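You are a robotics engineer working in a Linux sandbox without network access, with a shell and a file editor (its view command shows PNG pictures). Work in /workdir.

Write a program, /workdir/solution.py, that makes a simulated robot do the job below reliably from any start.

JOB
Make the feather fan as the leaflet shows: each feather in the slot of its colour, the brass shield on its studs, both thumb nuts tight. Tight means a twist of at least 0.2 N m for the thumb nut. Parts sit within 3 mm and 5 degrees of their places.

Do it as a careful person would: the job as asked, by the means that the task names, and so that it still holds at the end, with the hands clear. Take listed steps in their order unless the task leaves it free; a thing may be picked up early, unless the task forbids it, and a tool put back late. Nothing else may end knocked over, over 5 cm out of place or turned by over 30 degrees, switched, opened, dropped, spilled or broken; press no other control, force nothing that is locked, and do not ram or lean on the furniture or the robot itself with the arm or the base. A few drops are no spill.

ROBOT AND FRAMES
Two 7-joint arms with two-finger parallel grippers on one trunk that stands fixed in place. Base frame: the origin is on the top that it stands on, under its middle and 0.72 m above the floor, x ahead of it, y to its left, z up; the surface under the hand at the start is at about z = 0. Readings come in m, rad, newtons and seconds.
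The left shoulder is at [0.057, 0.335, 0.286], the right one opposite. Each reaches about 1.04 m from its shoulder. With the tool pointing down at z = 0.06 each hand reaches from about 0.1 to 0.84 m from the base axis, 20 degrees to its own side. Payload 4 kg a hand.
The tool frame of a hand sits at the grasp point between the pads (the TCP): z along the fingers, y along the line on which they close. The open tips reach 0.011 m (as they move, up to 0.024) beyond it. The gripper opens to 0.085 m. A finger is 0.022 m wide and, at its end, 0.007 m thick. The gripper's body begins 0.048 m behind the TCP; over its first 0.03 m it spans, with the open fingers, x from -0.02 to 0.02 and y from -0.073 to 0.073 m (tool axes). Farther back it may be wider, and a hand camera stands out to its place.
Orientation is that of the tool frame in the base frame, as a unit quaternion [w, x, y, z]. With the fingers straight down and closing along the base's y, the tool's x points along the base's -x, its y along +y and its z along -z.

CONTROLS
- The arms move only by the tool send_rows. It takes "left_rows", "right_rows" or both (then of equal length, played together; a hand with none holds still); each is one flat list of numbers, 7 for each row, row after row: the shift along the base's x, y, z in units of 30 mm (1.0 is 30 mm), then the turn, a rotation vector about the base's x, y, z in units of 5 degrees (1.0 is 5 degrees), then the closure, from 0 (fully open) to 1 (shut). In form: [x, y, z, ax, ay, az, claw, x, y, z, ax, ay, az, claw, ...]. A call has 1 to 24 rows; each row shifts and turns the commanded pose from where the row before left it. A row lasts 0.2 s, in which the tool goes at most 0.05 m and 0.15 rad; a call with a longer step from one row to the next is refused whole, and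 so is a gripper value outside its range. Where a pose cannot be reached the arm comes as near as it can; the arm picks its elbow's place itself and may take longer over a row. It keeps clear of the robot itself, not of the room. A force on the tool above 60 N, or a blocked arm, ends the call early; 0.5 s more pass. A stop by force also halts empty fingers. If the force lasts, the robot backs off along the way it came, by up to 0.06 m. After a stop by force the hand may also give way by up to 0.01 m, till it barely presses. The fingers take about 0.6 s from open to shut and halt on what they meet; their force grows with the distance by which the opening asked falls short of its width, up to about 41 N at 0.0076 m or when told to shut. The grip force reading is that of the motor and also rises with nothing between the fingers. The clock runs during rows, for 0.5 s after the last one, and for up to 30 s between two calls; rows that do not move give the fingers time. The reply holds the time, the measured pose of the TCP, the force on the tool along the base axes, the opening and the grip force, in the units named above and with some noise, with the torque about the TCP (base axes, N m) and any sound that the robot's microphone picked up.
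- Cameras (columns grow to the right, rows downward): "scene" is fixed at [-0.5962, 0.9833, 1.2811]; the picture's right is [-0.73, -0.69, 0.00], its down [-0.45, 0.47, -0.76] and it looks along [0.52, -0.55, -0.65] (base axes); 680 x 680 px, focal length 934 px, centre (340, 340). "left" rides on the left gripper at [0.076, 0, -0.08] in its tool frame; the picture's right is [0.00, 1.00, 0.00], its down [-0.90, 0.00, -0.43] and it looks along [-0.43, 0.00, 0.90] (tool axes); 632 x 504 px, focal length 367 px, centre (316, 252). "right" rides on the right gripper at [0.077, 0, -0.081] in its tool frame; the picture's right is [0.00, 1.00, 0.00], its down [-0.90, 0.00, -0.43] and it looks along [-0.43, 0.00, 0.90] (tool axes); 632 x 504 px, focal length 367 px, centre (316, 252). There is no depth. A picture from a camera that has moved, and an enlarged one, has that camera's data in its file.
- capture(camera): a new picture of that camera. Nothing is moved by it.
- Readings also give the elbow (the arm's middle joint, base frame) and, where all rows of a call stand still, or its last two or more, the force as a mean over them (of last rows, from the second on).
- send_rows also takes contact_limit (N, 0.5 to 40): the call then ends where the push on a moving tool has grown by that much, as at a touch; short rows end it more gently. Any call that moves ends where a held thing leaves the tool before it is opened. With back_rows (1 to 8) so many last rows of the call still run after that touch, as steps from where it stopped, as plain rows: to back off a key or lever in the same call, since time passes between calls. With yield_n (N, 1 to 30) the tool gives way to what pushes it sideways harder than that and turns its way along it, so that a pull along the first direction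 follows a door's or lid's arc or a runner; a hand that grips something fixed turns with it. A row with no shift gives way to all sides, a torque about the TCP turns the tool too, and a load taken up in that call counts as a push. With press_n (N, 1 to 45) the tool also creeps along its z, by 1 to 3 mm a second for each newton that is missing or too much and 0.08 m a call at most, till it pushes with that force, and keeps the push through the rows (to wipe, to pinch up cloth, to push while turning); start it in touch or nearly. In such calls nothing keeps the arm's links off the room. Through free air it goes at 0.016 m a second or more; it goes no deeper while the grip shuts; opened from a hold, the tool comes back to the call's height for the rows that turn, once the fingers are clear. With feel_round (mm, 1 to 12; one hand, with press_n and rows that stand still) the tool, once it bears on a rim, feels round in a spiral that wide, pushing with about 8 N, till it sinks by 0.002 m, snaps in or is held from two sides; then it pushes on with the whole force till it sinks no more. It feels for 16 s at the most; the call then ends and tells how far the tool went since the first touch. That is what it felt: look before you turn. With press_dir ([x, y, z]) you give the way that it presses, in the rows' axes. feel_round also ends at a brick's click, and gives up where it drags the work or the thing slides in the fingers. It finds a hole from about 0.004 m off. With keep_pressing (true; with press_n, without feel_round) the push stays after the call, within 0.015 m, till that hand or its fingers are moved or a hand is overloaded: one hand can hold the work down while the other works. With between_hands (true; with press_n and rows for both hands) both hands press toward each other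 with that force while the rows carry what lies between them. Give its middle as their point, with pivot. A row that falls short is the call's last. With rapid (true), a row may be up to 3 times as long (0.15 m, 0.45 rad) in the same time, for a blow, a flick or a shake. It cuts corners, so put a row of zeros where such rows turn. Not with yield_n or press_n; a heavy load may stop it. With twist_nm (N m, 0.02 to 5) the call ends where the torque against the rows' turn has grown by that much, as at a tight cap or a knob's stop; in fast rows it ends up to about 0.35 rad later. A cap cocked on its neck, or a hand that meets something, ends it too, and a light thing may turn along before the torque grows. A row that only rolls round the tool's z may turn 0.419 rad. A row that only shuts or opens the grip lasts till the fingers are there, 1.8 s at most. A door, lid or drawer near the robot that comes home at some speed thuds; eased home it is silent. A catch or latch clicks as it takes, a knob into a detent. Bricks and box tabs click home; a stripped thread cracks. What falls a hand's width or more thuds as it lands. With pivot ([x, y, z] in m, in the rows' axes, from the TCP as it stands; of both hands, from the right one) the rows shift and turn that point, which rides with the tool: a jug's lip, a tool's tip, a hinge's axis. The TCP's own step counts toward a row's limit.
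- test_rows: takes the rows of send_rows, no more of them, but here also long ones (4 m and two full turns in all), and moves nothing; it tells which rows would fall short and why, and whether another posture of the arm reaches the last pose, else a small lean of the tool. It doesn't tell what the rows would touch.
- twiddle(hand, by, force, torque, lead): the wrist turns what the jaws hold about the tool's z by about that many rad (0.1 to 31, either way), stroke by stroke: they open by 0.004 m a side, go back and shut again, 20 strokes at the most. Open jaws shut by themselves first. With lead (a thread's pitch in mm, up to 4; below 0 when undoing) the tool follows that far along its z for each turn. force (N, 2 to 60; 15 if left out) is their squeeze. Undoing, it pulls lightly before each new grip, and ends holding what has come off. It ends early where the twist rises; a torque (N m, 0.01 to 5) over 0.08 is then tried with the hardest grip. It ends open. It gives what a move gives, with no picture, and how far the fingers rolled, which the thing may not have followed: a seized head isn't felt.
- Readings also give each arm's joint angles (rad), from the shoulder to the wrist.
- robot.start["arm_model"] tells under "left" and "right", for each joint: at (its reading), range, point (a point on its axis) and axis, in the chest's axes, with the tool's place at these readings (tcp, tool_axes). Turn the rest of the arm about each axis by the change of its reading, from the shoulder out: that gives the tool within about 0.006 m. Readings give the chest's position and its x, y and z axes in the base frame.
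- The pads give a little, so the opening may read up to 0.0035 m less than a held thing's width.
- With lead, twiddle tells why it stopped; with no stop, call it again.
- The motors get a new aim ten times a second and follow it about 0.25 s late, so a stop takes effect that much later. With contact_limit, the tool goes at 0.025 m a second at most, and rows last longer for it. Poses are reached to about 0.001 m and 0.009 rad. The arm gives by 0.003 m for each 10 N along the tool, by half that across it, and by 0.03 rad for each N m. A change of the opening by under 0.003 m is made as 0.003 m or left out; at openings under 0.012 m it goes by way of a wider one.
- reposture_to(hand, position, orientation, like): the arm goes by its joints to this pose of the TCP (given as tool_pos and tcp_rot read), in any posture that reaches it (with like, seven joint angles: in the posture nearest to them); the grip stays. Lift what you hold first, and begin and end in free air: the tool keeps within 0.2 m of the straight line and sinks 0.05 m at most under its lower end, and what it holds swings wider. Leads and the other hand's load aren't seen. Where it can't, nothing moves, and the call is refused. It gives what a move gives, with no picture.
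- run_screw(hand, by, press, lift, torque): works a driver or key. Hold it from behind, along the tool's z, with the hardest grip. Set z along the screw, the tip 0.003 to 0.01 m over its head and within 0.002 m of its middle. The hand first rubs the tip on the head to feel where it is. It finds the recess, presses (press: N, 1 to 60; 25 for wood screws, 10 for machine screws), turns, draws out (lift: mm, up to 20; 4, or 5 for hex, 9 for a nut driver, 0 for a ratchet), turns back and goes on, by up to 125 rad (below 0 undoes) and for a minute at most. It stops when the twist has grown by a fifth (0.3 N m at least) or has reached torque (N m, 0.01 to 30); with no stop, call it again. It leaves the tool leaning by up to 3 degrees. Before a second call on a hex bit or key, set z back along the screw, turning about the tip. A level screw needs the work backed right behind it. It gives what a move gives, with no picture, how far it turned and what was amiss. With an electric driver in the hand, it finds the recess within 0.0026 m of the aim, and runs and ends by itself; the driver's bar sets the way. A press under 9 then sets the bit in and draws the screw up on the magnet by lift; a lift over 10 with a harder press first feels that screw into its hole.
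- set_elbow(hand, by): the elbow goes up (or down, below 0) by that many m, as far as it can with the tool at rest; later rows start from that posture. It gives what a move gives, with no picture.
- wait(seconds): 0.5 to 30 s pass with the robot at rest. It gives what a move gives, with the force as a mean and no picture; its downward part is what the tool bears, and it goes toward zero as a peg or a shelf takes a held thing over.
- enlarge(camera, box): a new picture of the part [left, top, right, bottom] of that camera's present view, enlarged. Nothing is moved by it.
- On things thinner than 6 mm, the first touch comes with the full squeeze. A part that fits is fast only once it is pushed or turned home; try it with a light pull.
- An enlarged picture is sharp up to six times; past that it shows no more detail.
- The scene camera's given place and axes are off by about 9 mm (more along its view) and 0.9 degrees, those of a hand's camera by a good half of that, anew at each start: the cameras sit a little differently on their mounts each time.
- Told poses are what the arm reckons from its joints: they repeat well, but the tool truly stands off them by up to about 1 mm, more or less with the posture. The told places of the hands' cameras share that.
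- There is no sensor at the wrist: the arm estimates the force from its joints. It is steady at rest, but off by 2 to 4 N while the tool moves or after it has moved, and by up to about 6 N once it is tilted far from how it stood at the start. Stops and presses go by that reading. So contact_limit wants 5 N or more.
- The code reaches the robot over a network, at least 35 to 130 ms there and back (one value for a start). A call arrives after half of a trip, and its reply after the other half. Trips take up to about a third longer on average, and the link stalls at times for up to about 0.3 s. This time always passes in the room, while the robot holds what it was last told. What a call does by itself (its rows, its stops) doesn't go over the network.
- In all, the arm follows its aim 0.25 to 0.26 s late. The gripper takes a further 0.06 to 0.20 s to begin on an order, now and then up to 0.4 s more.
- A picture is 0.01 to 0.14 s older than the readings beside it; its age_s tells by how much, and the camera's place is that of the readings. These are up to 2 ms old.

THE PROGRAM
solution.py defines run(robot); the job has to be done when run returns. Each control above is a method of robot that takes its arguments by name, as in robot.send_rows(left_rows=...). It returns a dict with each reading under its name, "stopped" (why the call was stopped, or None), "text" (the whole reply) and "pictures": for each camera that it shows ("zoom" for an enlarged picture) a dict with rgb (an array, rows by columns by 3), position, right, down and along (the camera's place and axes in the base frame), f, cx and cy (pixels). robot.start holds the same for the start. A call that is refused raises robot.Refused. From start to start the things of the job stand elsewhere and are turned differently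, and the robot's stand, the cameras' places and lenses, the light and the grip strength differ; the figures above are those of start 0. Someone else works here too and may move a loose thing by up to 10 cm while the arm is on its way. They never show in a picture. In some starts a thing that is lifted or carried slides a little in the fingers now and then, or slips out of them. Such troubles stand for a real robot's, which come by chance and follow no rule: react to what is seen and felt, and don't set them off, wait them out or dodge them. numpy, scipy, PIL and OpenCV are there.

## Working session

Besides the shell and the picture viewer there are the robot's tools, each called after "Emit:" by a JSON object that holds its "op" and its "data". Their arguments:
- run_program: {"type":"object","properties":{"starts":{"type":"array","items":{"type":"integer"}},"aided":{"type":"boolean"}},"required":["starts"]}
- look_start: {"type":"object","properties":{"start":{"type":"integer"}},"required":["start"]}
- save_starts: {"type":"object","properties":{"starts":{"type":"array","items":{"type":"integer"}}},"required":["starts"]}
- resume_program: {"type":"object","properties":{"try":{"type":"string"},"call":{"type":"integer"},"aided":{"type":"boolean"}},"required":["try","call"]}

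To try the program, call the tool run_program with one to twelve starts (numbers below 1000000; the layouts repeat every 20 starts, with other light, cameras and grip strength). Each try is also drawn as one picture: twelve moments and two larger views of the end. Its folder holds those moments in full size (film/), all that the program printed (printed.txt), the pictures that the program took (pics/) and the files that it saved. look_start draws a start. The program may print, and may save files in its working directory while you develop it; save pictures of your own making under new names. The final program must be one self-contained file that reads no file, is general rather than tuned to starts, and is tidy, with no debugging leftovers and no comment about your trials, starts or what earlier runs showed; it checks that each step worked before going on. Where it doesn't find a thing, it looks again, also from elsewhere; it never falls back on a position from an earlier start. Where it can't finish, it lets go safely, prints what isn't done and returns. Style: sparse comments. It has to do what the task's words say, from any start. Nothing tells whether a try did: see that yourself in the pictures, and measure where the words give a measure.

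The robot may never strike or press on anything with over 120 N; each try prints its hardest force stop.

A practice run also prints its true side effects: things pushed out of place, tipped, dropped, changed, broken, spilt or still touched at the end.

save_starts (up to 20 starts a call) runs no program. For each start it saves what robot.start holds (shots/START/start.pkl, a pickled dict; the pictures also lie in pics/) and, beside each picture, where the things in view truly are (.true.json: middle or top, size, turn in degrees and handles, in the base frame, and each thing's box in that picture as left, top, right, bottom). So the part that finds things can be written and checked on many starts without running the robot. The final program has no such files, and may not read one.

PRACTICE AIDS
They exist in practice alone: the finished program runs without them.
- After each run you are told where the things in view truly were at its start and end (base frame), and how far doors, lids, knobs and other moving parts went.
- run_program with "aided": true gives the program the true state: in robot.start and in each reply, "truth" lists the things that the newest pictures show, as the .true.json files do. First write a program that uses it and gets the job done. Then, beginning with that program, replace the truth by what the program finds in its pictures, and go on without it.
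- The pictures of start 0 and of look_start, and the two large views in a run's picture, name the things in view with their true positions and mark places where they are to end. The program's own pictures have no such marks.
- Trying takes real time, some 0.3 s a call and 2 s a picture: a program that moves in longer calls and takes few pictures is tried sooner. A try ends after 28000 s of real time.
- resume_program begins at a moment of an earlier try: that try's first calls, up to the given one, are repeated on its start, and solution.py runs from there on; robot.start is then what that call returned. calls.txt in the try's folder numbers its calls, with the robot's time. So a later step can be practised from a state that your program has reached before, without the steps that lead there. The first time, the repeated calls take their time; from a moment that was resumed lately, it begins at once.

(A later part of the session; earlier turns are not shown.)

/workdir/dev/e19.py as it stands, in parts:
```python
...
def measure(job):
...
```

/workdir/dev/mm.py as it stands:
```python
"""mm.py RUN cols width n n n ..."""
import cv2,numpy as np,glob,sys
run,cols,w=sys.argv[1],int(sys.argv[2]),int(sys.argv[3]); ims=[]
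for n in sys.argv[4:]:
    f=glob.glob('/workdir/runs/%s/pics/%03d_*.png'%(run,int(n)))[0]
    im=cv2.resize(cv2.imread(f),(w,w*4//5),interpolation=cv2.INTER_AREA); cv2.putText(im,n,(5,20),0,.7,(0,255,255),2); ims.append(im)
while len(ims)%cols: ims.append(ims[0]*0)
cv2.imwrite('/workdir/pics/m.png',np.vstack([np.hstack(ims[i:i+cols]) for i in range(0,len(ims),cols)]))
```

Emit:
{"op": "run_program", "data": {"starts": [236,237,238,239,240,241,242,243,244,245,246,247], "aided": false}}

```text
start 236: the program ran to its end; ended at 1453 s after 629 calls; force stops 0; side effects: none; picture: runs/043_start236/film.png
truly, at the start (base frame, m): marble fan foot middle [0.31, 0.085, 0.045], turned -90.0 degrees; red feather middle [0.3, 0.389, 0.098], turned -90.0 degrees; green feather middle [0.38, 0.419, 0.098], turned -90.0 degrees; brown feather middle [0.3, 0.265, 0.098], turned -90.0 degrees; brown feather middle [0.38, 0.295, 0.098], turned -90.0 degrees; green feather middle [0.38, 0.357, 0.098], turned -90.0 degrees; red feather middle [0.3, 0.327, 0.098], turned -90.0 degrees; yellow feather middle [0.38, -0.265, 0.076], turned -90.0 degrees; blue feather middle [0.3, -0.235, 0.076], turned -90.0 degrees; white feather middle [0.38, -0.327, 0.076], turned -90.0 degrees; blue feather middle [0.3, -0.359, 0.076], turned -90.0 degrees; yellow feather middle [0.3, -0.297, 0.076], turned -90.0 degrees; brass shield middle [0.215, -0.29, 0.044], turned -90.0 degrees; thumb nut middle [0.215, 0.27, 0.016], turned -90.0 degrees; blue duster middle [0.587, 0.42, 0.018], its own corners [[0.578, 0.432, 0.001], [0.553, 0.339, 0.001], [0.671, 0.401, 0.001], [0.606, 0.533, 0.001]], 28% lying open; feather fan leaflet middle [0.595, -0.3, 0.133], turned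 -90.0 degrees
truly, at the end (base frame, m): marble fan foot middle [0.31, 0.085, 0.045], turned -90.0 degrees; red feather middle [0.358, -0.009, 0.111], turned -90.0 degrees; green feather middle [0.358, 0.146, 0.132], turned -90.0 degrees; brown feather middle [0.357, 0.109, 0.144], turned -90.0 degrees; brown feather middle [0.359, 0.061, 0.144], turned -90.0 degrees; green feather middle [0.358, 0.024, 0.132], turned -90.0 degrees; red feather middle [0.36, 0.179, 0.111], turned -90.0 degrees; yellow feather middle [0.329, 0.15, 0.104], turned -90.0 degrees; blue feather middle [0.329, 0.121, 0.119], turned -90.0 degrees; white feather middle [0.332, 0.084, 0.124], turned -90.0 degrees; blue feather middle [0.33, 0.049, 0.119], turned -90.0 degrees; yellow feather middle [0.329, 0.02, 0.104], turned -90.0 degrees; brass shield middle [0.283, 0.086, 0.057], turned -90.0 degrees; thumb nut middle [0.272, 0.017, 0.04], turned -79.0 degrees; thumb nut middle [0.272, 0.153, 0.04], turned -122.0 degrees; blue duster middle [0.587, 0.42, 0.018], its own corners [[0.578, 0.432, 0.001], [0.553, 0.339, 0.001], [0.671, 0.401, 0.001], [0.606, 0.533, 0.001]], 28% lying open
The fan is finished.

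start 237: the program ran to its end; ended at 1220 s after 566 calls; force stops 0; side effects: none; picture: runs/043_start237/film.png
truly, at the start (base frame, m): marble fan foot middle [0.31, 0.085, 0.045], turned -90.0 degrees; red feather middle [0.3, 0.389, 0.098], turned -90.0 degrees; green feather middle [0.38, 0.419, 0.098], turned -90.0 degrees; brown feather middle [0.3, 0.265, 0.098], turned -90.0 degrees; brown feather middle [0.38, 0.295, 0.098], turned -90.0 degrees; green feather middle [0.38, 0.357, 0.098], turned -90.0 degrees; red feather middle [0.3, 0.327, 0.098], turned -90.0 degrees; yellow feather middle [0.38, -0.265, 0.076], turned -90.0 degrees; blue feather middle [0.3, -0.235, 0.076], turned -90.0 degrees; white feather middle [0.38, -0.327, 0.076], turned -90.0 degrees; blue feather middle [0.3, -0.359, 0.076], turned -90.0 degrees; yellow feather middle [0.3, -0.297, 0.076], turned -90.0 degrees; brass shield middle [0.215, -0.29, 0.044], turned -90.0 degrees; thumb nut middle [0.215, 0.27, 0.016], turned -90.0 degrees; thumb nut middle [0.215, 0.34, 0.016], turned -90.0 degrees; feather fan leaflet middle [0.595, -0.3, 0.133], turned -90.0 degrees
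truly, at the end (base frame, m): marble fan foot middle [0.31, 0.084, 0.045], turned -90.0 degrees; red feather middle [0.359, -0.01, 0.111], turned -90.0 degrees; green feather middle [0.359, 0.146, 0.132], turned -90.0 degrees; brown feather middle [0.359, 0.108, 0.144], turned -90.0 degrees; brown feather middle [0.359, 0.06, 0.144], turned -90.0 degrees; green feather middle [0.358, 0.023, 0.132], turned -90.0 degrees; red feather middle [0.357, 0.178, 0.111], turned -90.0 degrees; yellow feather middle [0.33, 0.15, 0.104], turned -90.0 degrees; blue feather middle [0.329, 0.12, 0.119], turned -90.0 degrees; white feather middle [0.332, 0.085, 0.124], turned -90.0 degrees; blue feather middle [0.332, 0.049, 0.119], turned -90.0 degrees; yellow feather middle [0.331, 0.019, 0.104], turned -90.0 degrees; brass shield middle [0.284, 0.085, 0.057], turned -90.0 degrees; thumb nut middle [0.272, 0.016, 0.04], turned -90.0 degrees; thumb nut middle [0.272, 0.152, 0.04], turned -130.0 degrees; blue duster middle [0.587, 0.42, 0.018], its own corners [[0.578, 0.432, 0.001], [0.553, 0.339, 0.001], [0.671, 0.401, 0.001], [0.606, 0.533, 0.001]], 28% lying open
The fan is finished.

start 238: the program ran to its end; ended at 1651 s after 721 calls; force stops 0; side effects: none; picture: runs/043_start238/film.png
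truly, at the start (base frame, m): marble fan foot middle [0.31, 0.085, 0.045], turned -90.0 degrees; red feather middle [0.3, 0.389, 0.098], turned -90.0 degrees; green feather middle [0.38, 0.419, 0.098], turned -90.0 degrees; brown feather middle [0.3, 0.265, 0.098], turned -90.0 degrees; brown feather middle [0.38, 0.295, 0.098], turned -90.0 degrees; green feather middle [0.38, 0.357, 0.098], turned -90.0 degrees; red feather middle [0.3, 0.327, 0.098], turned -90.0 degrees; yellow feather middle [0.38, -0.265, 0.076], turned -90.0 degrees; blue feather middle [0.3, -0.235, 0.076], turned -90.0 degrees; white feather middle [0.38, -0.327, 0.076], turned -90.0 degrees; blue feather middle [0.3, -0.359, 0.076], turned -90.0 degrees; yellow feather middle [0.3, -0.297, 0.076], turned -90.0 degrees; brass shield middle [0.215, -0.29, 0.044], turned -90.0 degrees; thumb nut middle [0.215, 0.27, 0.016], turned -90.0 degrees; thumb nut middle [0.215, 0.34, 0.016], turned -90.0 degrees; feather fan leaflet middle [0.595, -0.3, 0.133], turned -90.0 degrees
truly, at the end (base frame, m): marble fan foot middle [0.31, 0.085, 0.045], turned -90.0 degrees; red feather middle [0.357, -0.009, 0.111], turned -90.0 degrees; green feather middle [0.358, 0.146, 0.132], turned -90.0 degrees; brown feather middle [0.358, 0.109, 0.144], turned -90.0 degrees; brown feather middle [0.357, 0.061, 0.144], turned -90.0 degrees; green feather middle [0.357, 0.023, 0.132], turned -90.0 degrees; red feather middle [0.357, 0.179, 0.111], turned -90.0 degrees; yellow feather middle [0.33, 0.15, 0.104], turned -90.0 degrees; blue feather middle [0.33, 0.12, 0.119], turned 90.0 degrees; white feather middle [0.332, 0.084, 0.124], turned -90.0 degrees; blue feather middle [0.33, 0.049, 0.119],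 turned 90.0 degrees; yellow feather middle [0.329, 0.019, 0.104], turned -90.0 degrees; brass shield middle [0.283, 0.084, 0.057], turned -90.0 degrees; thumb nut middle [0.272, 0.153, 0.04], turned -88.0 degrees; thumb nut middle [0.272, 0.017, 0.04], turned -124.0 degrees; blue duster middle [0.587, 0.42, 0.018], its own corners [[0.578, 0.432, 0.001], [0.553, 0.339, 0.001], [0.671, 0.401, 0.001], [0.606, 0.533, 0.001]], 28% lying open
the blue feather slipped in the left hand
the blue feather has rolled in the fingers
the blue feather slipped in the left hand
The fan is finished.

start 239: the program ran to its end; ended at 1425 s after 629 calls; force stops 0; side effects: none; picture: runs/043_start239/film.png
truly, at the start (base frame, m): marble fan foot middle [0.31, 0.085, 0.045], turned -90.0 degrees; red feather middle [0.3, 0.389, 0.098], turned -90.0 degrees; green feather middle [0.38, 0.419, 0.098], turned -90.0 degrees; brown feather middle [0.3, 0.265, 0.098], turned -90.0 degrees; brown feather middle [0.38, 0.295, 0.098], turned -90.0 degrees; green feather middle [0.38, 0.357, 0.098], turned -90.0 degrees; red feather middle [0.3, 0.327, 0.098], turned -90.0 degrees; yellow feather middle [0.38, -0.265, 0.076], turned -90.0 degrees; blue feather middle [0.3, -0.235, 0.076], turned -90.0 degrees; white feather middle [0.38, -0.327, 0.076], turned -90.0 degrees; blue feather middle [0.3, -0.359, 0.076], turned -90.0 degrees; yellow feather middle [0.3, -0.297, 0.076], turned -90.0 degrees; brass shield middle [0.215, -0.29, 0.044], turned -90.0 degrees; thumb nut middle [0.215, 0.27, 0.016], turned -90.0 degrees; thumb nut middle [0.215, 0.34, 0.016], turned -90.0 degrees; feather fan leaflet middle [0.595, -0.3, 0.133], turned -90.0 degrees
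truly, at the end (base frame, m): marble fan foot middle [0.31, 0.085, 0.045], turned -90.0 degrees; red feather middle [0.357, -0.009, 0.111], turned -90.0 degrees; green feather middle [0.357, 0.024, 0.132], turned -90.0 degrees; brown feather middle [0.36, 0.109, 0.144], turned -90.0 degrees; brown feather middle [0.355, 0.061, 0.144], turned -90.0 degrees; green feather middle [0.358, 0.147, 0.132], turned -90.0 degrees; red feather middle [0.359, 0.179, 0.111], turned -90.0 degrees; yellow feather middle [0.329, 0.151, 0.104], turned -90.0 degrees; blue feather middle [0.33, 0.121, 0.119], turned -90.0 degrees; white feather middle [0.328, 0.085, 0.124], turned -90.0 degrees; blue feather middle [0.33, 0.05, 0.119], turned -90.0 degrees; yellow feather middle [0.331, 0.02, 0.104], turned -90.0 degrees; brass shield middle [0.284, 0.086, 0.057], turned -90.0 degrees; thumb nut middle [0.272, 0.018, 0.04], turned -78.0 degrees; thumb nut middle [0.272, 0.154, 0.04], turned -116.0 degrees; blue duster middle [0.587, 0.42, 0.018], its own corners [[0.578, 0.432, 0.001], [0.553, 0.339, 0.001], [0.671, 0.402, 0.001], [0.605, 0.533, 0.001]], 28% lying open
the slot is not where it was
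The fan is finished.

start 240: the program ran to its end; ended at 1204 s after 557 calls; force stops 0; side effects: none; picture: runs/043_start240/film.png
truly, at the start (base frame, m): marble fan foot middle [0.31, 0.085, 0.045], turned -90.0 degrees; red feather middle [0.3, 0.389, 0.098], turned -90.0 degrees; green feather middle [0.38, 0.419, 0.098], turned -90.0 degrees; brown feather middle [0.3, 0.265, 0.098], turned -90.0 degrees; brown feather middle [0.38, 0.295, 0.098], turned -90.0 degrees; green feather middle [0.38, 0.357, 0.098], turned -90.0 degrees; red feather middle [0.3, 0.327, 0.098], turned -90.0 degrees; yellow feather middle [0.38, -0.265, 0.076], turned -90.0 degrees; blue feather middle [0.3, -0.235, 0.076], turned -90.0 degrees; white feather middle [0.38, -0.327, 0.076], turned -90.0 degrees; blue feather middle [0.3, -0.359, 0.076], turned -90.0 degrees; yellow feather middle [0.3, -0.297, 0.076], turned -90.0 degrees; brass shield middle [0.215, -0.29, 0.044], turned -90.0 degrees; thumb nut middle [0.215, 0.27, 0.016], turned -90.0 degrees; thumb nut middle [0.215, 0.34, 0.016], turned -90.0 degrees; feather fan leaflet middle [0.602, -0.293, 0.133], turned -90.0 degrees
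truly, at the end (base frame, m): marble fan foot middle [0.31, 0.085, 0.045], turned -90.0 degrees; red feather middle [0.358, -0.008, 0.111], turned -90.0 degrees; green feather middle [0.36, 0.147, 0.132], turned -90.0 degrees; brown feather middle [0.359, 0.109, 0.144], turned -90.0 degrees; brown feather middle [0.358, 0.061, 0.144], turned -90.0 degrees; green feather middle [0.359, 0.024, 0.132], turned -90.0 degrees; red feather middle [0.357, 0.179, 0.111], turned -90.0 degrees; yellow feather middle [0.329, 0.151, 0.104], turned -90.0 degrees; blue feather middle [0.329, 0.121, 0.119], turned -90.0 degrees; white feather middle [0.332, 0.085, 0.124], turned -90.0 degrees; blue feather middle [0.33, 0.05, 0.119], turned -90.0 degrees; yellow feather middle [0.33, 0.02, 0.104], turned -90.0 degrees; brass shield middle [0.284, 0.086, 0.057], turned -90.0 degrees; thumb nut middle [0.272, 0.153, 0.04], turned -91.0 degrees; thumb nut middle [0.272, 0.017, 0.04], turned -126.0 degrees; blue duster middle [0.587, 0.42, 0.018], its own corners [[0.578, 0.432, 0.001], [0.553, 0.339, 0.001], [0.671, 0.401, 0.001], [0.606, 0.533, 0.001]], 28% lying open
The fan is finished.

start 241: the program ran to its end; ended at 1215 s after 563 calls; force stops 0; side effects: none; picture: runs/043_start241/film.png
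truly, at the start (base frame, m): marble fan foot middle [0.31, 0.085, 0.045], turned -90.0 degrees; red feather middle [0.3, 0.389, 0.098], turned -90.0 degrees; green feather middle [0.38, 0.419, 0.098], turned -90.0 degrees; brown feather middle [0.3, 0.265, 0.098], turned -90.0 degrees; brown feather middle [0.38, 0.295, 0.098], turned -90.0 degrees; green feather middle [0.38, 0.357, 0.098], turned -90.0 degrees; red feather middle [0.3, 0.327, 0.098], turned -90.0 degrees; yellow feather middle [0.38, -0.265, 0.076], turned -90.0 degrees; blue feather middle [0.3, -0.235, 0.076], turned -90.0 degrees; white feather middle [0.38, -0.327, 0.076], turned -90.0 degrees; blue feather middle [0.3, -0.359, 0.076], turned -90.0 degrees; yellow feather middle [0.3, -0.297, 0.076], turned -90.0 degrees; brass shield middle [0.215, -0.29, 0.044], turned -90.0 degrees; thumb nut middle [0.215, 0.27, 0.016], turned -90.0 degrees; thumb nut middle [0.215, 0.34, 0.016], turned -90.0 degrees; feather fan leaflet middle [0.606, -0.312, 0.133], turned -90.0 degrees
truly, at the end (base frame, m): marble fan foot middle [0.31, 0.085, 0.045], turned -90.0 degrees; red feather middle [0.358, -0.009, 0.111], turned -90.0 degrees; green feather middle [0.359, 0.023, 0.132], turned -90.0 degrees; brown feather middle [0.355, 0.109, 0.144], turned -90.0 degrees; brown feather middle [0.357, 0.06, 0.144], turned -90.0 degrees; green feather middle [0.36, 0.146, 0.132], turned -90.0 degrees; red feather middle [0.356, 0.178, 0.111], turned -90.0 degrees; yellow feather middle [0.33, 0.15, 0.104], turned -90.0 degrees; blue feather middle [0.329, 0.12, 0.119], turned -90.0 degrees; white feather middle [0.329, 0.085, 0.124], turned -90.0 degrees; blue feather middle [0.331, 0.049, 0.119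], turned -90.0 degrees; yellow feather middle [0.332, 0.019, 0.104], turned -90.0 degrees; brass shield middle [0.283, 0.084, 0.057], turned -90.0 degrees; thumb nut middle [0.272, 0.017, 0.04], turned -83.0 degrees; thumb nut middle [0.272, 0.153, 0.04], turned -127.0 degrees; blue duster middle [0.587, 0.42, 0.018], its own corners [[0.578, 0.432, 0.001], [0.553, 0.339, 0.001], [0.671, 0.401, 0.001], [0.606, 0.533, 0.001]], 28% lying open
The fan is finished.

start 242: the program ran to its end; ended at 2623 s after 990 calls; force stops 0; side effects: none; picture: runs/043_start242/film.png
truly, at the start (base frame, m): marble fan foot middle [0.31, 0.085, 0.045], turned -90.0 degrees; red feather middle [0.3, 0.389, 0.098], turned -90.0 degrees; green feather middle [0.38, 0.419, 0.098], turned -90.0 degrees; brown feather middle [0.3, 0.265, 0.098], turned -90.0 degrees; brown feather middle [0.38, 0.295, 0.098], turned -90.0 degrees; green feather middle [0.38, 0.357, 0.098], turned -90.0 degrees; red feather middle [0.3, 0.327, 0.098], turned -90.0 degrees; yellow feather middle [0.38, -0.265, 0.076], turned -90.0 degrees; blue feather middle [0.3, -0.235, 0.076], turned -90.0 degrees; white feather middle [0.38, -0.327, 0.076], turned -90.0 degrees; blue feather middle [0.3, -0.359, 0.076], turned -90.0 degrees; yellow feather middle [0.3, -0.297, 0.076], turned -90.0 degrees; brass shield middle [0.215, -0.29, 0.044], turned -90.0 degrees; thumb nut middle [0.215, 0.27, 0.016], turned -90.0 degrees; thumb nut middle [0.215, 0.34, 0.016], turned -90.0 degrees; feather fan leaflet middle [0.606, -0.282, 0.133], turned -90.0 degrees
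truly, at the end (base frame, m): marble fan foot middle [0.31, 0.086, 0.045], turned -90.0 degrees; red feather middle [0.357, -0.008, 0.111], turned -90.0 degrees; green feather middle [0.363, 0.147, 0.132], turned -90.0 degrees; brown feather middle [0.359, 0.11, 0.144], turned -90.0 degrees; brown feather middle [0.355, 0.061, 0.144], turned -90.0 degrees; green feather middle [0.358, 0.024, 0.132], turned -90.0 degrees; red feather middle [0.359, 0.179, 0.111], turned -90.0 degrees; yellow feather middle [0.329, 0.151, 0.104], turned -90.0 degrees; blue feather middle [0.329, 0.121, 0.119], turned 90.0 degrees; white feather middle [0.332, 0.085, 0.124], turned 90.0 degrees; blue feather middle [0.329, 0.05, 0.119], turned -90.0 degrees; yellow feather middle [0.33, 0.02, 0.104], turned -90.0 degrees; brass shield middle [0.283, 0.086, 0.057], turned -90.0 degrees; thumb nut middle [0.272, 0.154, 0.04], turned -84.0 degrees; thumb nut middle [0.272, 0.018, 0.04], turned -123.0 degrees; blue duster middle [0.587, 0.42, 0.018], its own corners [[0.578, 0.432, 0.001], [0.553, 0.339, 0.001], [0.671, 0.401, 0.001], [0.606, 0.533, 0.001]], 28% lying open
a green feather is not to be found
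a green feather is not to be found
a green feather lies out of reach
the blue feather slipped in the left hand
the white feather slipped in the left hand
The fan is finished.

start 243: the program ran to its end; ended at 1261 s after 595 calls; force stops 0; side effects: none; picture: runs/043_start243/film.png
truly, at the start (base frame, m): marble fan foot middle [0.31, 0.085, 0.045], turned -90.0 degrees; red feather middle [0.3, 0.389, 0.098], turned -90.0 degrees; green feather middle [0.38, 0.419, 0.098], turned -90.0 degrees; brown feather middle [0.3, 0.265, 0.098], turned -90.0 degrees; brown feather middle [0.38, 0.295, 0.098], turned -90.0 degrees; green feather middle [0.38, 0.357, 0.098], turned -90.0 degrees; red feather middle [0.3, 0.327, 0.098], turned -90.0 degrees; yellow feather middle [0.38, -0.265, 0.076], turned -90.0 degrees; blue feather middle [0.3, -0.235, 0.076], turned -90.0 degrees; white feather middle [0.38, -0.327, 0.076], turned -90.0 degrees; blue feather middle [0.3, -0.359, 0.076], turned -90.0 degrees; yellow feather middle [0.3, -0.297, 0.076], turned -90.0 degrees; brass shield middle [0.215, -0.29, 0.044], turned -90.0 degrees; thumb nut middle [0.215, 0.27, 0.016], turned -90.0 degrees; thumb nut middle [0.215, 0.34, 0.016], turned -90.0 degrees; feather fan leaflet middle [0.602, -0.313, 0.133], turned -91.0 degrees
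truly, at the end (base frame, m): marble fan foot middle [0.309, 0.086, 0.045], turned -90.0 degrees; red feather middle [0.359, -0.008, 0.111], turned -90.0 degrees; green feather middle [0.359, 0.147, 0.132], turned -90.0 degrees; brown feather middle [0.357, 0.11, 0.144], turned -90.0 degrees; brown feather middle [0.358, 0.062, 0.144], turned -90.0 degrees; green feather middle [0.358, 0.025, 0.132], turned -90.0 degrees; red feather middle [0.359, 0.18, 0.111], turned -90.0 degrees; yellow feather middle [0.329, 0.151, 0.104], turned -90.0 degrees; blue feather middle [0.331, 0.122, 0.119], turned -90.0 degrees; white feather middle [0.328, 0.086, 0.124], turned -90.0 degrees; blue feather middle [0.328, 0.05, 0.119], turned -90.0 degrees; yellow feather middle [0.329, 0.021, 0.104], turned -90.0 degrees; brass shield middle [0.283, 0.087, 0.057], turned -91.0 degrees; thumb nut middle [0.271, 0.018, 0.04], turned -49.0 degrees; thumb nut middle [0.271, 0.154, 0.04], turned -125.0 degrees; feather fan leaflet middle [0.602, -0.313, 0.133], turned -91.0 degrees
The fan is finished.

start 244: the program ran to its end; ended at 1296 s after 606 calls; force stops 0; side effects: none; picture: runs/043_start244/film.png
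truly, at the start (base frame, m): marble fan foot middle [0.31, 0.085, 0.045], turned -90.0 degrees; red feather middle [0.3, 0.389, 0.098], turned -90.0 degrees; green feather middle [0.38, 0.419, 0.098], turned -90.0 degrees; brown feather middle [0.3, 0.265, 0.098], turned -90.0 degrees; brown feather middle [0.38, 0.295, 0.098], turned -90.0 degrees; green feather middle [0.38, 0.357, 0.098], turned -90.0 degrees; red feather middle [0.3, 0.327, 0.098], turned -90.0 degrees; yellow feather middle [0.38, -0.265, 0.076], turned -90.0 degrees; blue feather middle [0.3, -0.235, 0.076], turned -90.0 degrees; white feather middle [0.38, -0.327, 0.076], turned -90.0 degrees; blue feather middle [0.3, -0.359, 0.076], turned -90.0 degrees; yellow feather middle [0.3, -0.297, 0.076], turned -90.0 degrees; brass shield middle [0.215, -0.29, 0.044], turned -90.0 degrees; thumb nut middle [0.215, 0.27, 0.016], turned -90.0 degrees; thumb nut middle [0.215, 0.34, 0.016], turned -90.0 degrees; feather fan leaflet middle [0.595, -0.3, 0.133], turned -90.0 degrees
truly, at the end (base frame, m): marble fan foot middle [0.31, 0.086, 0.045], turned -90.0 degrees; red feather middle [0.358, -0.008, 0.111], turned -90.0 degrees; green feather middle [0.359, 0.147, 0.132], turned -90.0 degrees; brown feather middle [0.357, 0.11, 0.144], turned -90.0 degrees; brown feather middle [0.354, 0.062, 0.144], turned -90.0 degrees; green feather middle [0.358, 0.025, 0.132], turned -90.0 degrees; red feather middle [0.356, 0.18, 0.111], turned -90.0 degrees; yellow feather middle [0.329, 0.152, 0.104], turned -90.0 degrees; blue feather middle [0.332, 0.122, 0.119], turned -90.0 degrees; white feather middle [0.331, 0.086, 0.124], turned -90.0 degrees; blue feather middle [0.328, 0.051, 0.119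], turned -90.0 degrees; yellow feather middle [0.329, 0.021, 0.104], turned -90.0 degrees; brass shield middle [0.284, 0.086, 0.057], turned -91.0 degrees; thumb nut middle [0.271, 0.018, 0.04], turned -50.0 degrees; thumb nut middle [0.272, 0.154, 0.04], turned -49.0 degrees; blue duster middle [0.587, 0.42, 0.018], its own corners [[0.578, 0.432, 0.001], [0.553, 0.339, 0.001], [0.671, 0.401, 0.001], [0.606, 0.533, 0.001]], 28% lying open
The fan is finished.

start 245: the program ran to its end; ended at 1916 s after 845 calls; force stops 0; side effects: none; picture: runs/043_start245/film.png
truly, at the start (base frame, m): marble fan foot middle [0.31, 0.085, 0.045], turned -90.0 degrees; red feather middle [0.3, 0.389, 0.098], turned -90.0 degrees; green feather middle [0.38, 0.419, 0.098], turned -90.0 degrees; brown feather middle [0.3, 0.265, 0.098], turned -90.0 degrees; brown feather middle [0.38, 0.295, 0.098], turned -90.0 degrees; green feather middle [0.38, 0.357, 0.098], turned -90.0 degrees; red feather middle [0.3, 0.327, 0.098], turned -90.0 degrees; yellow feather middle [0.38, -0.265, 0.076], turned -90.0 degrees; blue feather middle [0.3, -0.235, 0.076], turned -90.0 degrees; white feather middle [0.38, -0.327, 0.076], turned -90.0 degrees; blue feather middle [0.3, -0.359, 0.076], turned -90.0 degrees; yellow feather middle [0.3, -0.297, 0.076], turned -90.0 degrees; brass shield middle [0.215, -0.29, 0.044], turned -90.0 degrees; thumb nut middle [0.215, 0.27, 0.016], turned -90.0 degrees; thumb nut middle [0.215, 0.34, 0.016], turned -90.0 degrees; feather fan leaflet middle [0.595, -0.3, 0.133], turned -90.0 degrees
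truly, at the end (base frame, m): marble fan foot middle [0.311, 0.094, 0.045], turned -90.0 degrees; red feather middle [0.359, 0.0, 0.111], turned -90.0 degrees; green feather middle [0.359, 0.156, 0.132], turned -90.0 degrees; brown feather middle [0.359, 0.118, 0.144], turned -90.0 degrees; brown feather middle [0.36, 0.07, 0.144], turned -90.0 degrees; green feather middle [0.36, 0.033, 0.132], turned -90.0 degrees; red feather middle [0.356, 0.188, 0.111], turned -90.0 degrees; yellow feather middle [0.332, 0.16, 0.104], turned -90.0 degrees; blue feather middle [0.329, 0.13, 0.119], turned -90.0 degrees; white feather middle [0.332, 0.096, 0.124], turned 90.0 degrees; blue feather middle [0.331, 0.059, 0.119], turned -90.0 degrees; yellow feather middle [0.332, 0.029, 0.104], turned -90.0 degrees; brass shield middle [0.285, 0.094, 0.057], turned -91.0 degrees; thumb nut middle [0.272, 0.026, 0.04], turned -94.0 degrees; thumb nut middle [0.273, 0.162, 0.04], turned -127.0 degrees; blue duster middle [0.587, 0.42, 0.018], its own corners [[0.578, 0.432, 0.001], [0.553, 0.339, 0.001], [0.671, 0.402, 0.001], [0.605, 0.533, 0.001]], 28% lying open
the blue feather slipped in the left hand
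the blue feather slipped in the right hand
the white feather does not stay down
the slot is not where it was
The fan is finished.

start 246: the program ran to its end; ended at 1309 s after 598 calls; force stops 0; side effects: none; picture: runs/043_start246/film.png
truly, at the start (base frame, m): marble fan foot middle [0.31, 0.085, 0.045], turned -90.0 degrees; red feather middle [0.3, 0.389, 0.098], turned -90.0 degrees; green feather middle [0.38, 0.419, 0.098], turned -90.0 degrees; brown feather middle [0.3, 0.265, 0.098], turned -90.0 degrees; brown feather middle [0.38, 0.295, 0.098], turned -90.0 degrees; green feather middle [0.38, 0.357, 0.098], turned -90.0 degrees; red feather middle [0.3, 0.327, 0.098], turned -90.0 degrees; yellow feather middle [0.38, -0.265, 0.076], turned -90.0 degrees; blue feather middle [0.3, -0.235, 0.076], turned -90.0 degrees; white feather middle [0.38, -0.327, 0.076], turned -90.0 degrees; blue feather middle [0.3, -0.359, 0.076], turned -90.0 degrees; yellow feather middle [0.3, -0.297, 0.076], turned -90.0 degrees; brass shield middle [0.215, -0.29, 0.044], turned -90.0 degrees; thumb nut middle [0.215, 0.27, 0.016], turned -90.0 degrees; thumb nut middle [0.215, 0.34, 0.016], turned -90.0 degrees; feather fan leaflet middle [0.595, -0.3, 0.133], turned -90.0 degrees
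truly, at the end (base frame, m): marble fan foot middle [0.31, 0.085, 0.045], turned -90.0 degrees; red feather middle [0.359, -0.009, 0.111], turned -90.0 degrees; green feather middle [0.36, 0.147, 0.132], turned -90.0 degrees; brown feather middle [0.358, 0.109, 0.144], turned -90.0 degrees; brown feather middle [0.358, 0.061, 0.144], turned -90.0 degrees; green feather middle [0.358, 0.024, 0.132], turned -90.0 degrees; red feather middle [0.36, 0.179, 0.111], turned -90.0 degrees; yellow feather middle [0.329, 0.151, 0.104], turned -90.0 degrees; blue feather middle [0.329, 0.121, 0.119], turned -90.0 degrees; white feather middle [0.329, 0.086, 0.124], turned -89.0 degrees; blue feather middle [0.329, 0.05, 0.119], turned -90.0 degrees; yellow feather middle [0.33, 0.02, 0.104], turned -90.0 degrees; brass shield middle [0.285, 0.085, 0.057], turned -90.0 degrees; thumb nut middle [0.272, 0.153, 0.04], turned -34.0 degrees; thumb nut middle [0.272, 0.017, 0.04], turned -52.0 degrees; blue duster middle [0.587, 0.42, 0.018], its own corners [[0.578, 0.432, 0.001], [0.553, 0.339, 0.001], [0.671, 0.401, 0.001], [0.606, 0.533, 0.001]], 28% lying open
the thumb nut slipped in the right hand
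The fan is finished.

start 247: the program ran to its end; ended at 1290 s after 581 calls; force stops 0; side effects: none; picture: runs/043_start247/film.png
truly, at the start (base frame, m): marble fan foot middle [0.31, 0.085, 0.045], turned -90.0 degrees; red feather middle [0.3, 0.389, 0.098], turned -90.0 degrees; green feather middle [0.38, 0.419, 0.098], turned -90.0 degrees; brown feather middle [0.3, 0.265, 0.098], turned -90.0 degrees; brown feather middle [0.38, 0.295, 0.098], turned -90.0 degrees; green feather middle [0.38, 0.357, 0.098], turned -90.0 degrees; red feather middle [0.3, 0.327, 0.098], turned -90.0 degrees; yellow feather middle [0.38, -0.265, 0.076], turned -90.0 degrees; blue feather middle [0.3, -0.235, 0.076], turned -90.0 degrees; white feather middle [0.38, -0.327, 0.076], turned -90.0 degrees; blue feather middle [0.3, -0.359, 0.076], turned -90.0 degrees; yellow feather middle [0.3, -0.297, 0.076], turned -90.0 degrees; brass shield middle [0.215, -0.29, 0.044], turned -90.0 degrees; thumb nut middle [0.215, 0.27, 0.016], turned -90.0 degrees; thumb nut middle [0.215, 0.34, 0.016], turned -90.0 degrees; blue duster middle [0.587, 0.42, 0.018], its own corners [[0.578, 0.432, 0.001], [0.553, 0.339, 0.001], [0.671, 0.401, 0.001], [0.606, 0.533, 0.001]], 28% lying open
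truly, at the end (base frame, m): marble fan foot middle [0.31, 0.086, 0.045], turned -90.0 degrees; red feather middle [0.358, -0.008, 0.111], turned -90.0 degrees; green feather middle [0.359, 0.147, 0.132], turned -90.0 degrees; brown feather middle [0.357, 0.11, 0.144], turned -90.0 degrees; brown feather middle [0.356, 0.061, 0.144], turned -90.0 degrees; green feather middle [0.36, 0.024, 0.132], turned -90.0 degrees; red feather middle [0.355, 0.179, 0.111], turned -90.0 degrees; yellow feather middle [0.33, 0.151, 0.104], turned -90.0 degrees; blue feather middle [0.332, 0.121, 0.119], turned -90.0 degrees; white feather middle [0.329, 0.086, 0.124], turned -90.0 degrees; blue feather middle [0.331, 0.05, 0.119], turned -90.0 degrees; yellow feather middle [0.33, 0.02, 0.104], turned -90.0 degrees; brass shield middle [0.284, 0.086, 0.057], turned -91.0 degrees; thumb nut middle [0.272, 0.154, 0.04], turned -87.0 degrees; thumb nut middle [0.272, 0.018, 0.04], turned -125.0 degrees; feather fan leaflet middle [0.595, -0.3, 0.133], turned -90.0 degrees
The fan is finished.
```

```bash
cd /workdir/dev
cat e31.py; grep -n "NUT_GRASPS" -A2 w1.py; for s in 243 244 246; do tail -3 ../runs/043_start$s/calls.txt; done; cat c84.py; python c84.py 043_start242 0 140
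```

```text
def run(robot):
    r0=robot.capture(camera='left'); st=dict(robot.start)
    import pickle; old=pickle.load(open('/workdir/shots/0/start.pkl','rb')) if 'arm_model' not in st else st
    robot.start.setdefault('arm_model',old['arm_model'])
    j=Job(robot); rig=j.rig; j.move_foot(shift(.31,.085)); j.surveyed=True
    j.holes=[Socket(shift(x,y,RACK)) for x,y in [(.3,.265),(.3,.327),(.3,.389),(.38,.295),(.38,.357),(.38,.419),(.3,-.235),(.3,-.297),(.3,-.359),(.38,-.265),(.38,-.327)]]
    for s in j.slots: s.holds=s.colour
    j.fitted=[(SHIELD,SHIELD_SEAT)]
    for n,hand in ((0,'right'),(1,'left')):
        axis=j.foot@shift(*STUDS[n]); at=level(axis,NUT_SEAT+.001)@shift(z=-.0075)@pointing(0,0)@shift(z=-.023)
        yaw=lambda:[(t.get('yaw'),t['centre']) for t in (robot.capture(camera=hand).get('truth') or []) if 'nut' in t['name'] and norm(t['centre'][:2]-axis[:2,3])<.03]
        j.go(hand,[shift(z=.05)@at,at],.034); rig.glide(hand,at,step=.01); print(hand,'before',yaw())
        for tq in (.2,.3):
            r=robot.twiddle(hand=hand,by=.3,torque=tq,lead=1); rig.state=r; rig.asked[hand]=1
            print(tq,r['stopped'],'|',r['text'][:160].replace('\n',' ')); rig.open(hand,.034); print('after',yaw()); rig.glide(hand,at)
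        rig.glide(hand,shift(z=.04)@rig.pose(hand))
70:NUT_GRASPS = [nut_grasp(*way) for way in BRASS_GRASPS] + [
71-    shift(z=-.0055) @ pointing(heading, tilt) @ shift(x, 0, z)
72-    for tilt, x, z in ((115, .0085, -.02), (180, 0, -.0205), (195, 0, -.0205)) for heading in range(0, 360, 15)]
593 1251.0 s send_rows
594 1255.0 s reposture_to
595 1261.1 s reposture_to
602 1286.2 s send_rows
603 1290.8 s reposture_to
604 1296.2 s reposture_to
596 1299.0 s send_rows
597 1302.4 s reposture_to
598 1308.8 s reposture_to
"""where the tool stood for each zoom picture: c84.py RUN [from to]"""
exec(open('u0.py').read())
run=sys.argv[1]; a,b=map(int,sys.argv[2:4]) if len(sys.argv)>2 else (0,9999); last=None
for f in files(run+'/pics/*.json'):
    n=int(os.path.basename(f)[:3]) if os.path.basename(f)[3]=='_' else int(os.path.basename(f)[:4])
    if not a<=n<=b or n==0: continue
    d=json.load(open(f)); T=frame(Rot.from_matrix(np.c_[d['right'],d['down'],d['along']]).as_matrix(),d['position'])@inv(CAMERA)
    s='%s h%d t%d'%((T[:3,3]*1000).round().astype(int).tolist(),*heading_and_tilt(T))
    print(os.path.basename(f)[:-5],s,end=' | ')
005_right [348, -420, 259] h-179 t21 | 008_right [348, -120, 259] h-179 t22 | 010_right [242, -270, 265] h-174 t0 | 016_left [347, 121, 259] h179 t22 | 018_left [346, 420, 259] h179 t22 | 021_left [240, 271, 264] h-128 t0 | 023_zoom [351, 88, 244] h179 t22 | 026_zoom [244, 88, 239] h0 t11 | 030_zoom [302, 120, 240] h156 t0 | 034_zoom [302, 55, 240] h140 t0 | 035_left [302, 55, 240] h139 t0 | 040_zoom [362, 86, 244] h-179 t22 | 042_zoom [254, 86, 240] h0 t11 | 045_zoom [313, 117, 241] h-114 t0 | 049_zoom [312, 54, 240] h-31 t0 | 050_right [312, 54, 240] h-33 t0 | 053_right [349, -420, 259] h-179 t22 | 055_right [348, -119, 259] h-179 t21 | 058_right [242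, -270, 265] h-125 t0 | 063_left [346, 120, 259] h-179 t22 | 065_left [346, 421, 259] h179 t22 | 068_left [240, 270, 264] h-177 t0 | 074_zoom [439, 425, 268] h-179 t21 | 076_zoom [380, 497, 252] h-62 t5 | 081_zoom [379, 354, 253] h58 t4 | 084_zoom [411, 409, 306] h-179 t22 | 086_zoom [351, 480, 291] h-60 t4 | 089_zoom [351, 338, 291] h58 t4 | 091_left [506, 100, 258] h179 t21 | 093_left [400, 0, 264] h-100 t0 | 099_left [445, 79, 264] h-162 t0 | 105_zoom [329, 85, 259] h-179 t22 | 109_left [462, -5, 258] h179 t22 | 111_left [462, 156, 259] h-179 t22 | 113_left [356, 76, 264] h108 t0 | 117_right [348, -420, 259] h-179 t21 | 122_right [348, -119, 259] h-179 t22 | 127_right [242, -270, 265] h146 t0 | 131_left [346, 120, 259] h179 t22 | 133_left [347, 421, 259] h179 t22 | 135_left [240, 270, 264] h-165 t0 | 140_zoom [425, 407, 290] h179 t21 | 
```

View /workdir/runs/043_start242/film.png

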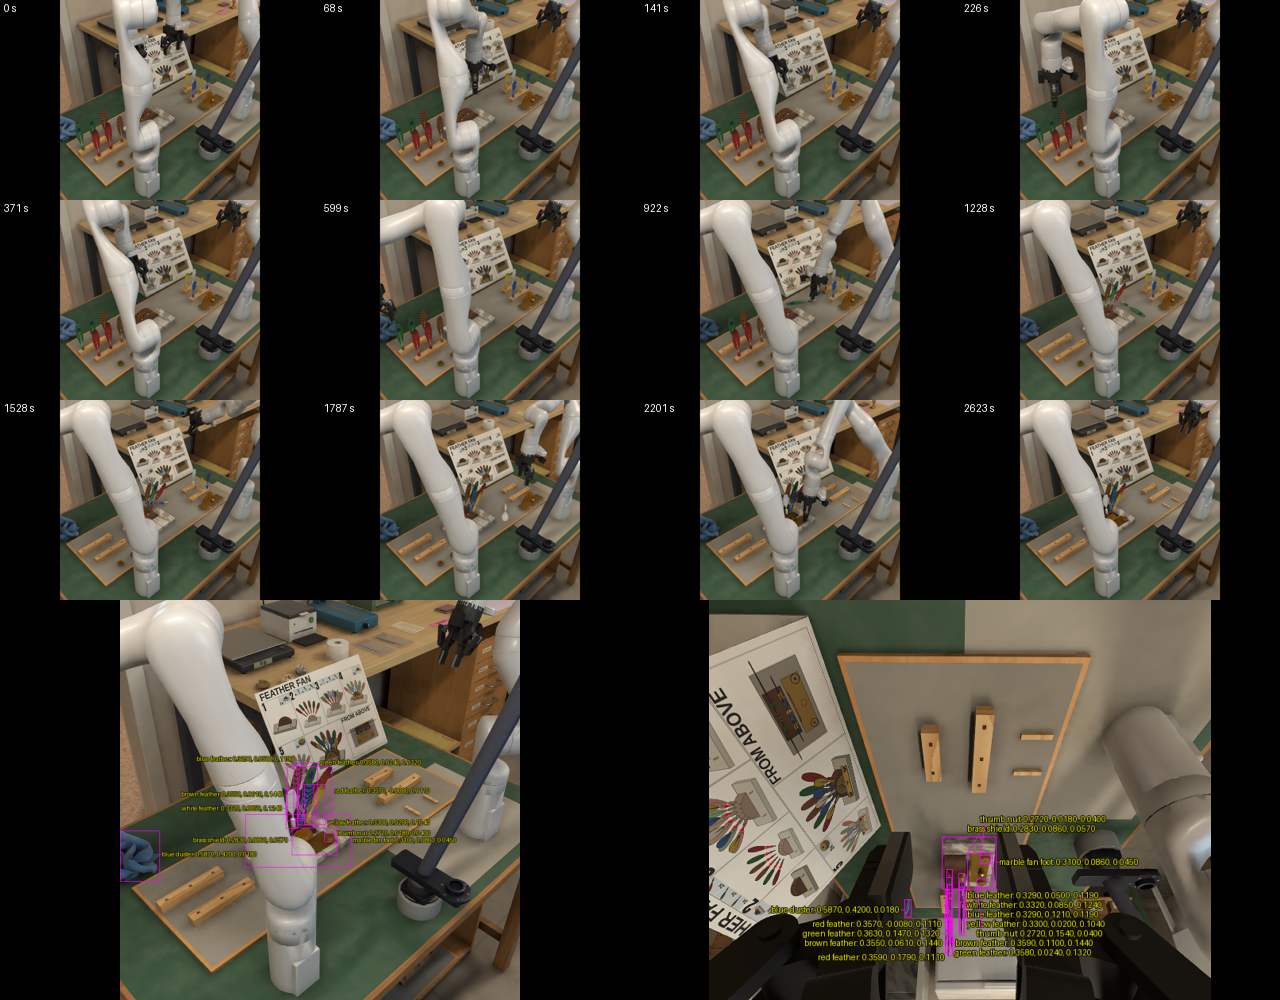

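```bash
cd /workdir/dev; sed -n 1,154p v1.py; python mm.py 043_start242 3 632 16 18 21 74 76 81; python c84.py 043_start242 140 330
```

```text
# ---- seeing

BINS = 121
# hue, its tolerance, and the least saturation
PAINTS = dict(red=(3, 11, .4), brown=(26, 6, .43), brass=(42, 8, .35), yellow=(51, 9, .35), green=(128, 22, .3),
              blue=(220, 20, .3), wood=(33, 8, .2), table=(148, 22, .12))


def likeness(rgb, paint):
    hsv = cv2.cvtColor(np.float32(rgb).reshape(1, -1, 3), cv2.COLOR_RGB2HSV).reshape(rgb.shape)
    hue, saturation, value = np.moveaxis(hsv, -1, 0)
    if paint in ('dark', 'bore'):
        return np.clip(1.6 - 7 * value, 0, 1)
    if paint == 'shade':
        return 1 - value
    if paint in ('white', 'grey'):
        return np.clip(1.8 - 6 * saturation, 0, 1) * np.clip(6 * value - .6, 0, 1)
    middle, tolerance, least = PAINTS[paint]
    off = ((hue - middle + 180) % 360 - 180) / tolerance
    like = np.exp(-off ** 4) * np.clip(.5 + 4 * (saturation - least), 0, 1)
    if paint == 'brass':
        glare = np.clip(6 * value - 3.4, 0, 1) * np.clip(3 * value - 2.3 + 8 * (rgb[..., 1] - rgb[..., 2]), 0, 1)
        return np.maximum(like, glare)
    return like


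def colour_cast(rgb):
    pixels = rgb[::4, ::4].reshape(-1, 3).astype(float)
    tint = np.log(pixels[(pixels.min(1) > 30) & (pixels.max(1) < 250)])
    tint -= tint.mean(1, keepdims=True)
    grey = np.zeros(3)
    for reach in (.3, .2, .12, .08, .06, .06):
        grey = np.median(tint[norm(tint - grey, axis=1) < reach], 0)
    return np.exp(grey)


class Solid:
    """A convex piece of a part, or a flat mark on it that is seen from the side it faces."""

    def __init__(self, points, paint=None, facing=None):
        self.points, self.paint, self.facing = np.reshape(points, (-1, 3)), paint, facing
        self.planes = None if facing is not None else np.unique(ConvexHull(self.points).equations.round(7), axis=0)

    def hides(self, eye, points):
        height = self.planes[:, :3] @ eye + self.planes[:, 3] + .0002
        slope = (points - eye) @ self.planes[:, :3].T
        cross = -height / np.where(np.abs(slope) < 1e-12, 1e-12, slope)
        return np.where(slope < 0, cross, 0).max(1) < np.where(slope >= 0, cross, 1).min(1)


def lathe(*profile):
    return np.array([[r * np.cos(a), r * np.sin(a), z] for r, z in profile for a in np.arange(24) * np.pi / 12])


def ring(radius, z=0., n=8):
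    return lathe((radius, z))[::24 // n]


def box(xs, ys, zs):
    return np.array(list(product(xs, ys, zs)))


def mark(T, points, paint):
    return Solid(apply(T, points), paint, T[:3, 2])


def facets(points, paint):
    """A convex solid as its flat faces, so that the creases between them count as edges."""
    return [Solid(points[np.abs(points @ plane[:3] + plane[3]) < 1e-6], paint, plane[:3]) for plane in Solid(points).planes]


class Picture:
    def __init__(self, data, hand, mount, cast):
        self.hand = hand
        rgb = data['rgb'] / cast / 255
        # A burnt-out channel is brighter than it reads.
        rgb = np.where(data['rgb'] > 245, np.maximum(rgb, rgb[..., 1:2] * [1.08, 1, 1]), rgb)
        self.rgb = cv2.GaussianBlur(np.float32(rgb), None, .7)
        self.told = frame(Rot.from_matrix(np.c_[data['right'], data['down'], data['along']]).as_matrix(), data['position'])
        self.pose, self.f, self.centre = self.told @ mount, data['f'], np.array([data['cx'], data['cy']]) - .5
        self.clear = np.pad(np.ones(np.array(self.rgb.shape[:2]) - 6, np.uint8), 3)
        self.maps = {}

    def hide(self, solids, pose):
        for solid in solids:
            points = apply(pose, solid.points)
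            if apply(inv(self.pose), points)[:, 2].min() > .005:
                cv2.fillConvexPoly(self.clear, cv2.convexHull(np.int32(self.project(points).round())), 0)
        self.maps = {}
        return self

    def map(self, paint):
        if paint not in self.maps:
            like, value = likeness(self.rgb, paint), self.rgb.mean(2)
            standing_out = lambda reach: value / (cv2.medianBlur(np.uint8(200 * value), 2 * int(reach) + 1) / 200 + .02)
            if paint == 'brass':
                # Where brass mirrors a lamp it has the lamp's colour.
                like = np.maximum(like, np.clip(4 * (value / np.percentile(value, 70) - 1.55), 0, 1))
            if paint == 'white':
                like = like * np.clip(4 * (standing_out(self.f / 9) - 1), 0, 1)
            if paint == 'bore':
                like = np.clip(3 * (.92 - standing_out(self.f / 40)), 0, 1)
            self.maps[paint] = cv2.GaussianBlur(np.float32(like), None, 1.2) * self.clear
        return self.maps[paint]

    def pixels(self, points):
        u, v = np.moveaxis(self.project(points) + .5, -1, 0)
        return np.clip(v, 0, self.clear.shape[0] - 1).astype(int), np.clip(u, 0, self.clear.shape[1] - 1).astype(int)

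    def project(self, points):
        local = (points - self.pose[:3, 3]) @ self.pose[:3, :3]
        return self.f * local[..., :2] / np.maximum(local[..., 2:], 1e-3) + self.centre

    def outline(self, solids, pose):
        """Points on the visible edges of the solids, their outward normals in the picture, and their solids."""
        eye, found = apply(inv(pose), self.pose[:3, 3]), []
        for index, solid in enumerate(solids):
            if solid.facing is None or unit(eye - solid.points.mean(0)) @ solid.facing > .15:
                pixels = self.project(apply(pose, solid.points))
                hull = cv2.convexHull(np.float32(pixels), returnPoints=False)[:, 0]
                hull = np.r_[hull, hull[0]]
                sides = np.diff(pixels[hull], axis=0)
                way = np.r_[0, np.cumsum(norm(sides, axis=1))]
                n = int(np.clip(way[-1] / 7, 10, 80))
                stops = (np.arange(n) + .5) / n * way[-1]
                points = np.stack([np.interp(stops, way, axis) for axis in solid.points[hull].T], 1)
                normals = unit(sides[np.searchsorted(way, stops) - 1]) @ [[0, -1], [1, 0]]
                found.append(np.c_[points, normals, np.full(n, index)])
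        found = np.vstack(found + [np.zeros((0, 6))])
        points = apply(pose, found[:, :3])
        seen = self.clear[self.pixels(points)] > 0
        for index, solid in enumerate(solids):
            if solid.facing is None:
                seen &= ~solid.hides(eye, found[:, :3]) | (found[:, 5] == index)
        return points[seen], found[seen, 3:5], found[seen, 5].astype(int)

    def edges(self, points, normals, reach, paints):
        """How much like the edge of a thing of that paint each place across the outline looks."""
        across = normals[:, None] * (reach[:, None] * np.linspace(-1, 1, BINS))[..., None]
        line = np.float32(self.project(points)[:, None] + across)
        along = np.float32(normals[:, None, ::-1] * [-1, 1])
        rgb = sum(cv2.remap(self.rgb, line + k * along, None, cv2.INTER_LINEAR, borderMode=cv2.BORDER_REPLICATE)
                  for k in (-3, -1.5, 0, 1.5, 3)) / 5
        smooth = gaussian_filter1d(rgb, 3, axis=1, mode='nearest')
        step = 8 * norm(gaussian_filter1d(rgb, 3, axis=1, order=1, mode='nearest'), axis=2) / (smooth.mean(2) + .15)
        step /= step.max(1, keepdims=True) + .06
        inside = smooth[:, np.maximum(np.arange(BINS) - 9, 0)]
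        for paint in set(paints) - {None}:
            step[paints == paint] *= .3 + .7 * likeness(inside[paints == paint], paint)
        return step


140_zoom [425, 407, 290] h179 t21 | 142_zoom [365, 479, 275] h-60 t5 | 146_zoom [365, 336, 275] h60 t4 | 148_left [506, 100, 258] h-179 t22 | 150_left [399, 0, 264] h-119 t0 | 155_left [444, 78, 263] h-164 t0 | 161_zoom [329, 86, 259] h-179 t22 | 164_left [462, -4, 258] h-179 t22 | 166_left [462, 157, 259] h-179 t22 | 168_left [355, 76, 264] h172 t0 | 172_right [348, -420, 259] h179 t22 | 176_right [348, -120, 259] h-179 t22 | 181_right [241, -270, 265] h149 t0 | 185_left [346, 120, 258] h179 t22 | 187_left [346, 421, 258] h-179 t22 | 189_left [240, 271, 264] h104 t0 | 191_zoom [409, 422, 297] h-179 t22 | 194_zoom [349, 493, 282] h-60 t4 | 196_zoom [349, 350, 282] h59 t5 | 200_zoom [403, 460, 154] h-118 t37 | 216_right [367, -209, 259] h-179 t22 | 218_right [367, -48, 259] h-179 t22 | 220_right [261, -128, 265] h142 t0 | 222_zoom [344, -128, 234] h179 t22 | 224_zoom [284, -58, 219] h-61 t4 | 227_zoom [283, -198, 219] h60 t4 | 232_zoom [326, -131, 135] h-35 t32 | 245_right [349, -213, 259] h179 t22 | 247_right [349, -53, 259] h179 t21 | 249_right [243, -133, 265] h-163 t0 | 251_zoom [322, -133, 233] h179 t22 | 253_zoom [261, -62, 218] h-58 t4 | 256_zoom [261, -203, 218] h61 t4 | 262_zoom [282, -133, 114] h1 t62 | 277_right [401, -206, 259] h-179 t22 | 279_right [402, -46, 259] h-179 t22 | 282_right [294, -127, 265] h168 t0 | 284_zoom [420, -105, 233] h179 t22 | 286_zoom [359, -34, 219] h-63 t4 | 288_zoom [359, -174, 219] h59 t4 | 291_zoom [371, -142, 139] h50 t12 | 304_right [403, -194, 259] h179 t22 | 306_right [403, -33, 258] h179 t22 | 308_right [297, -114, 265] h-129 t0 | 310_zoom [361, -113, 233] h179 t22 | 312_zoom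 [300, -43, 218] h-62 t5 | 315_zoom [299, -184, 218] h60 t4 | 320_zoom [331, -114, 126] h0 t47 | 
```

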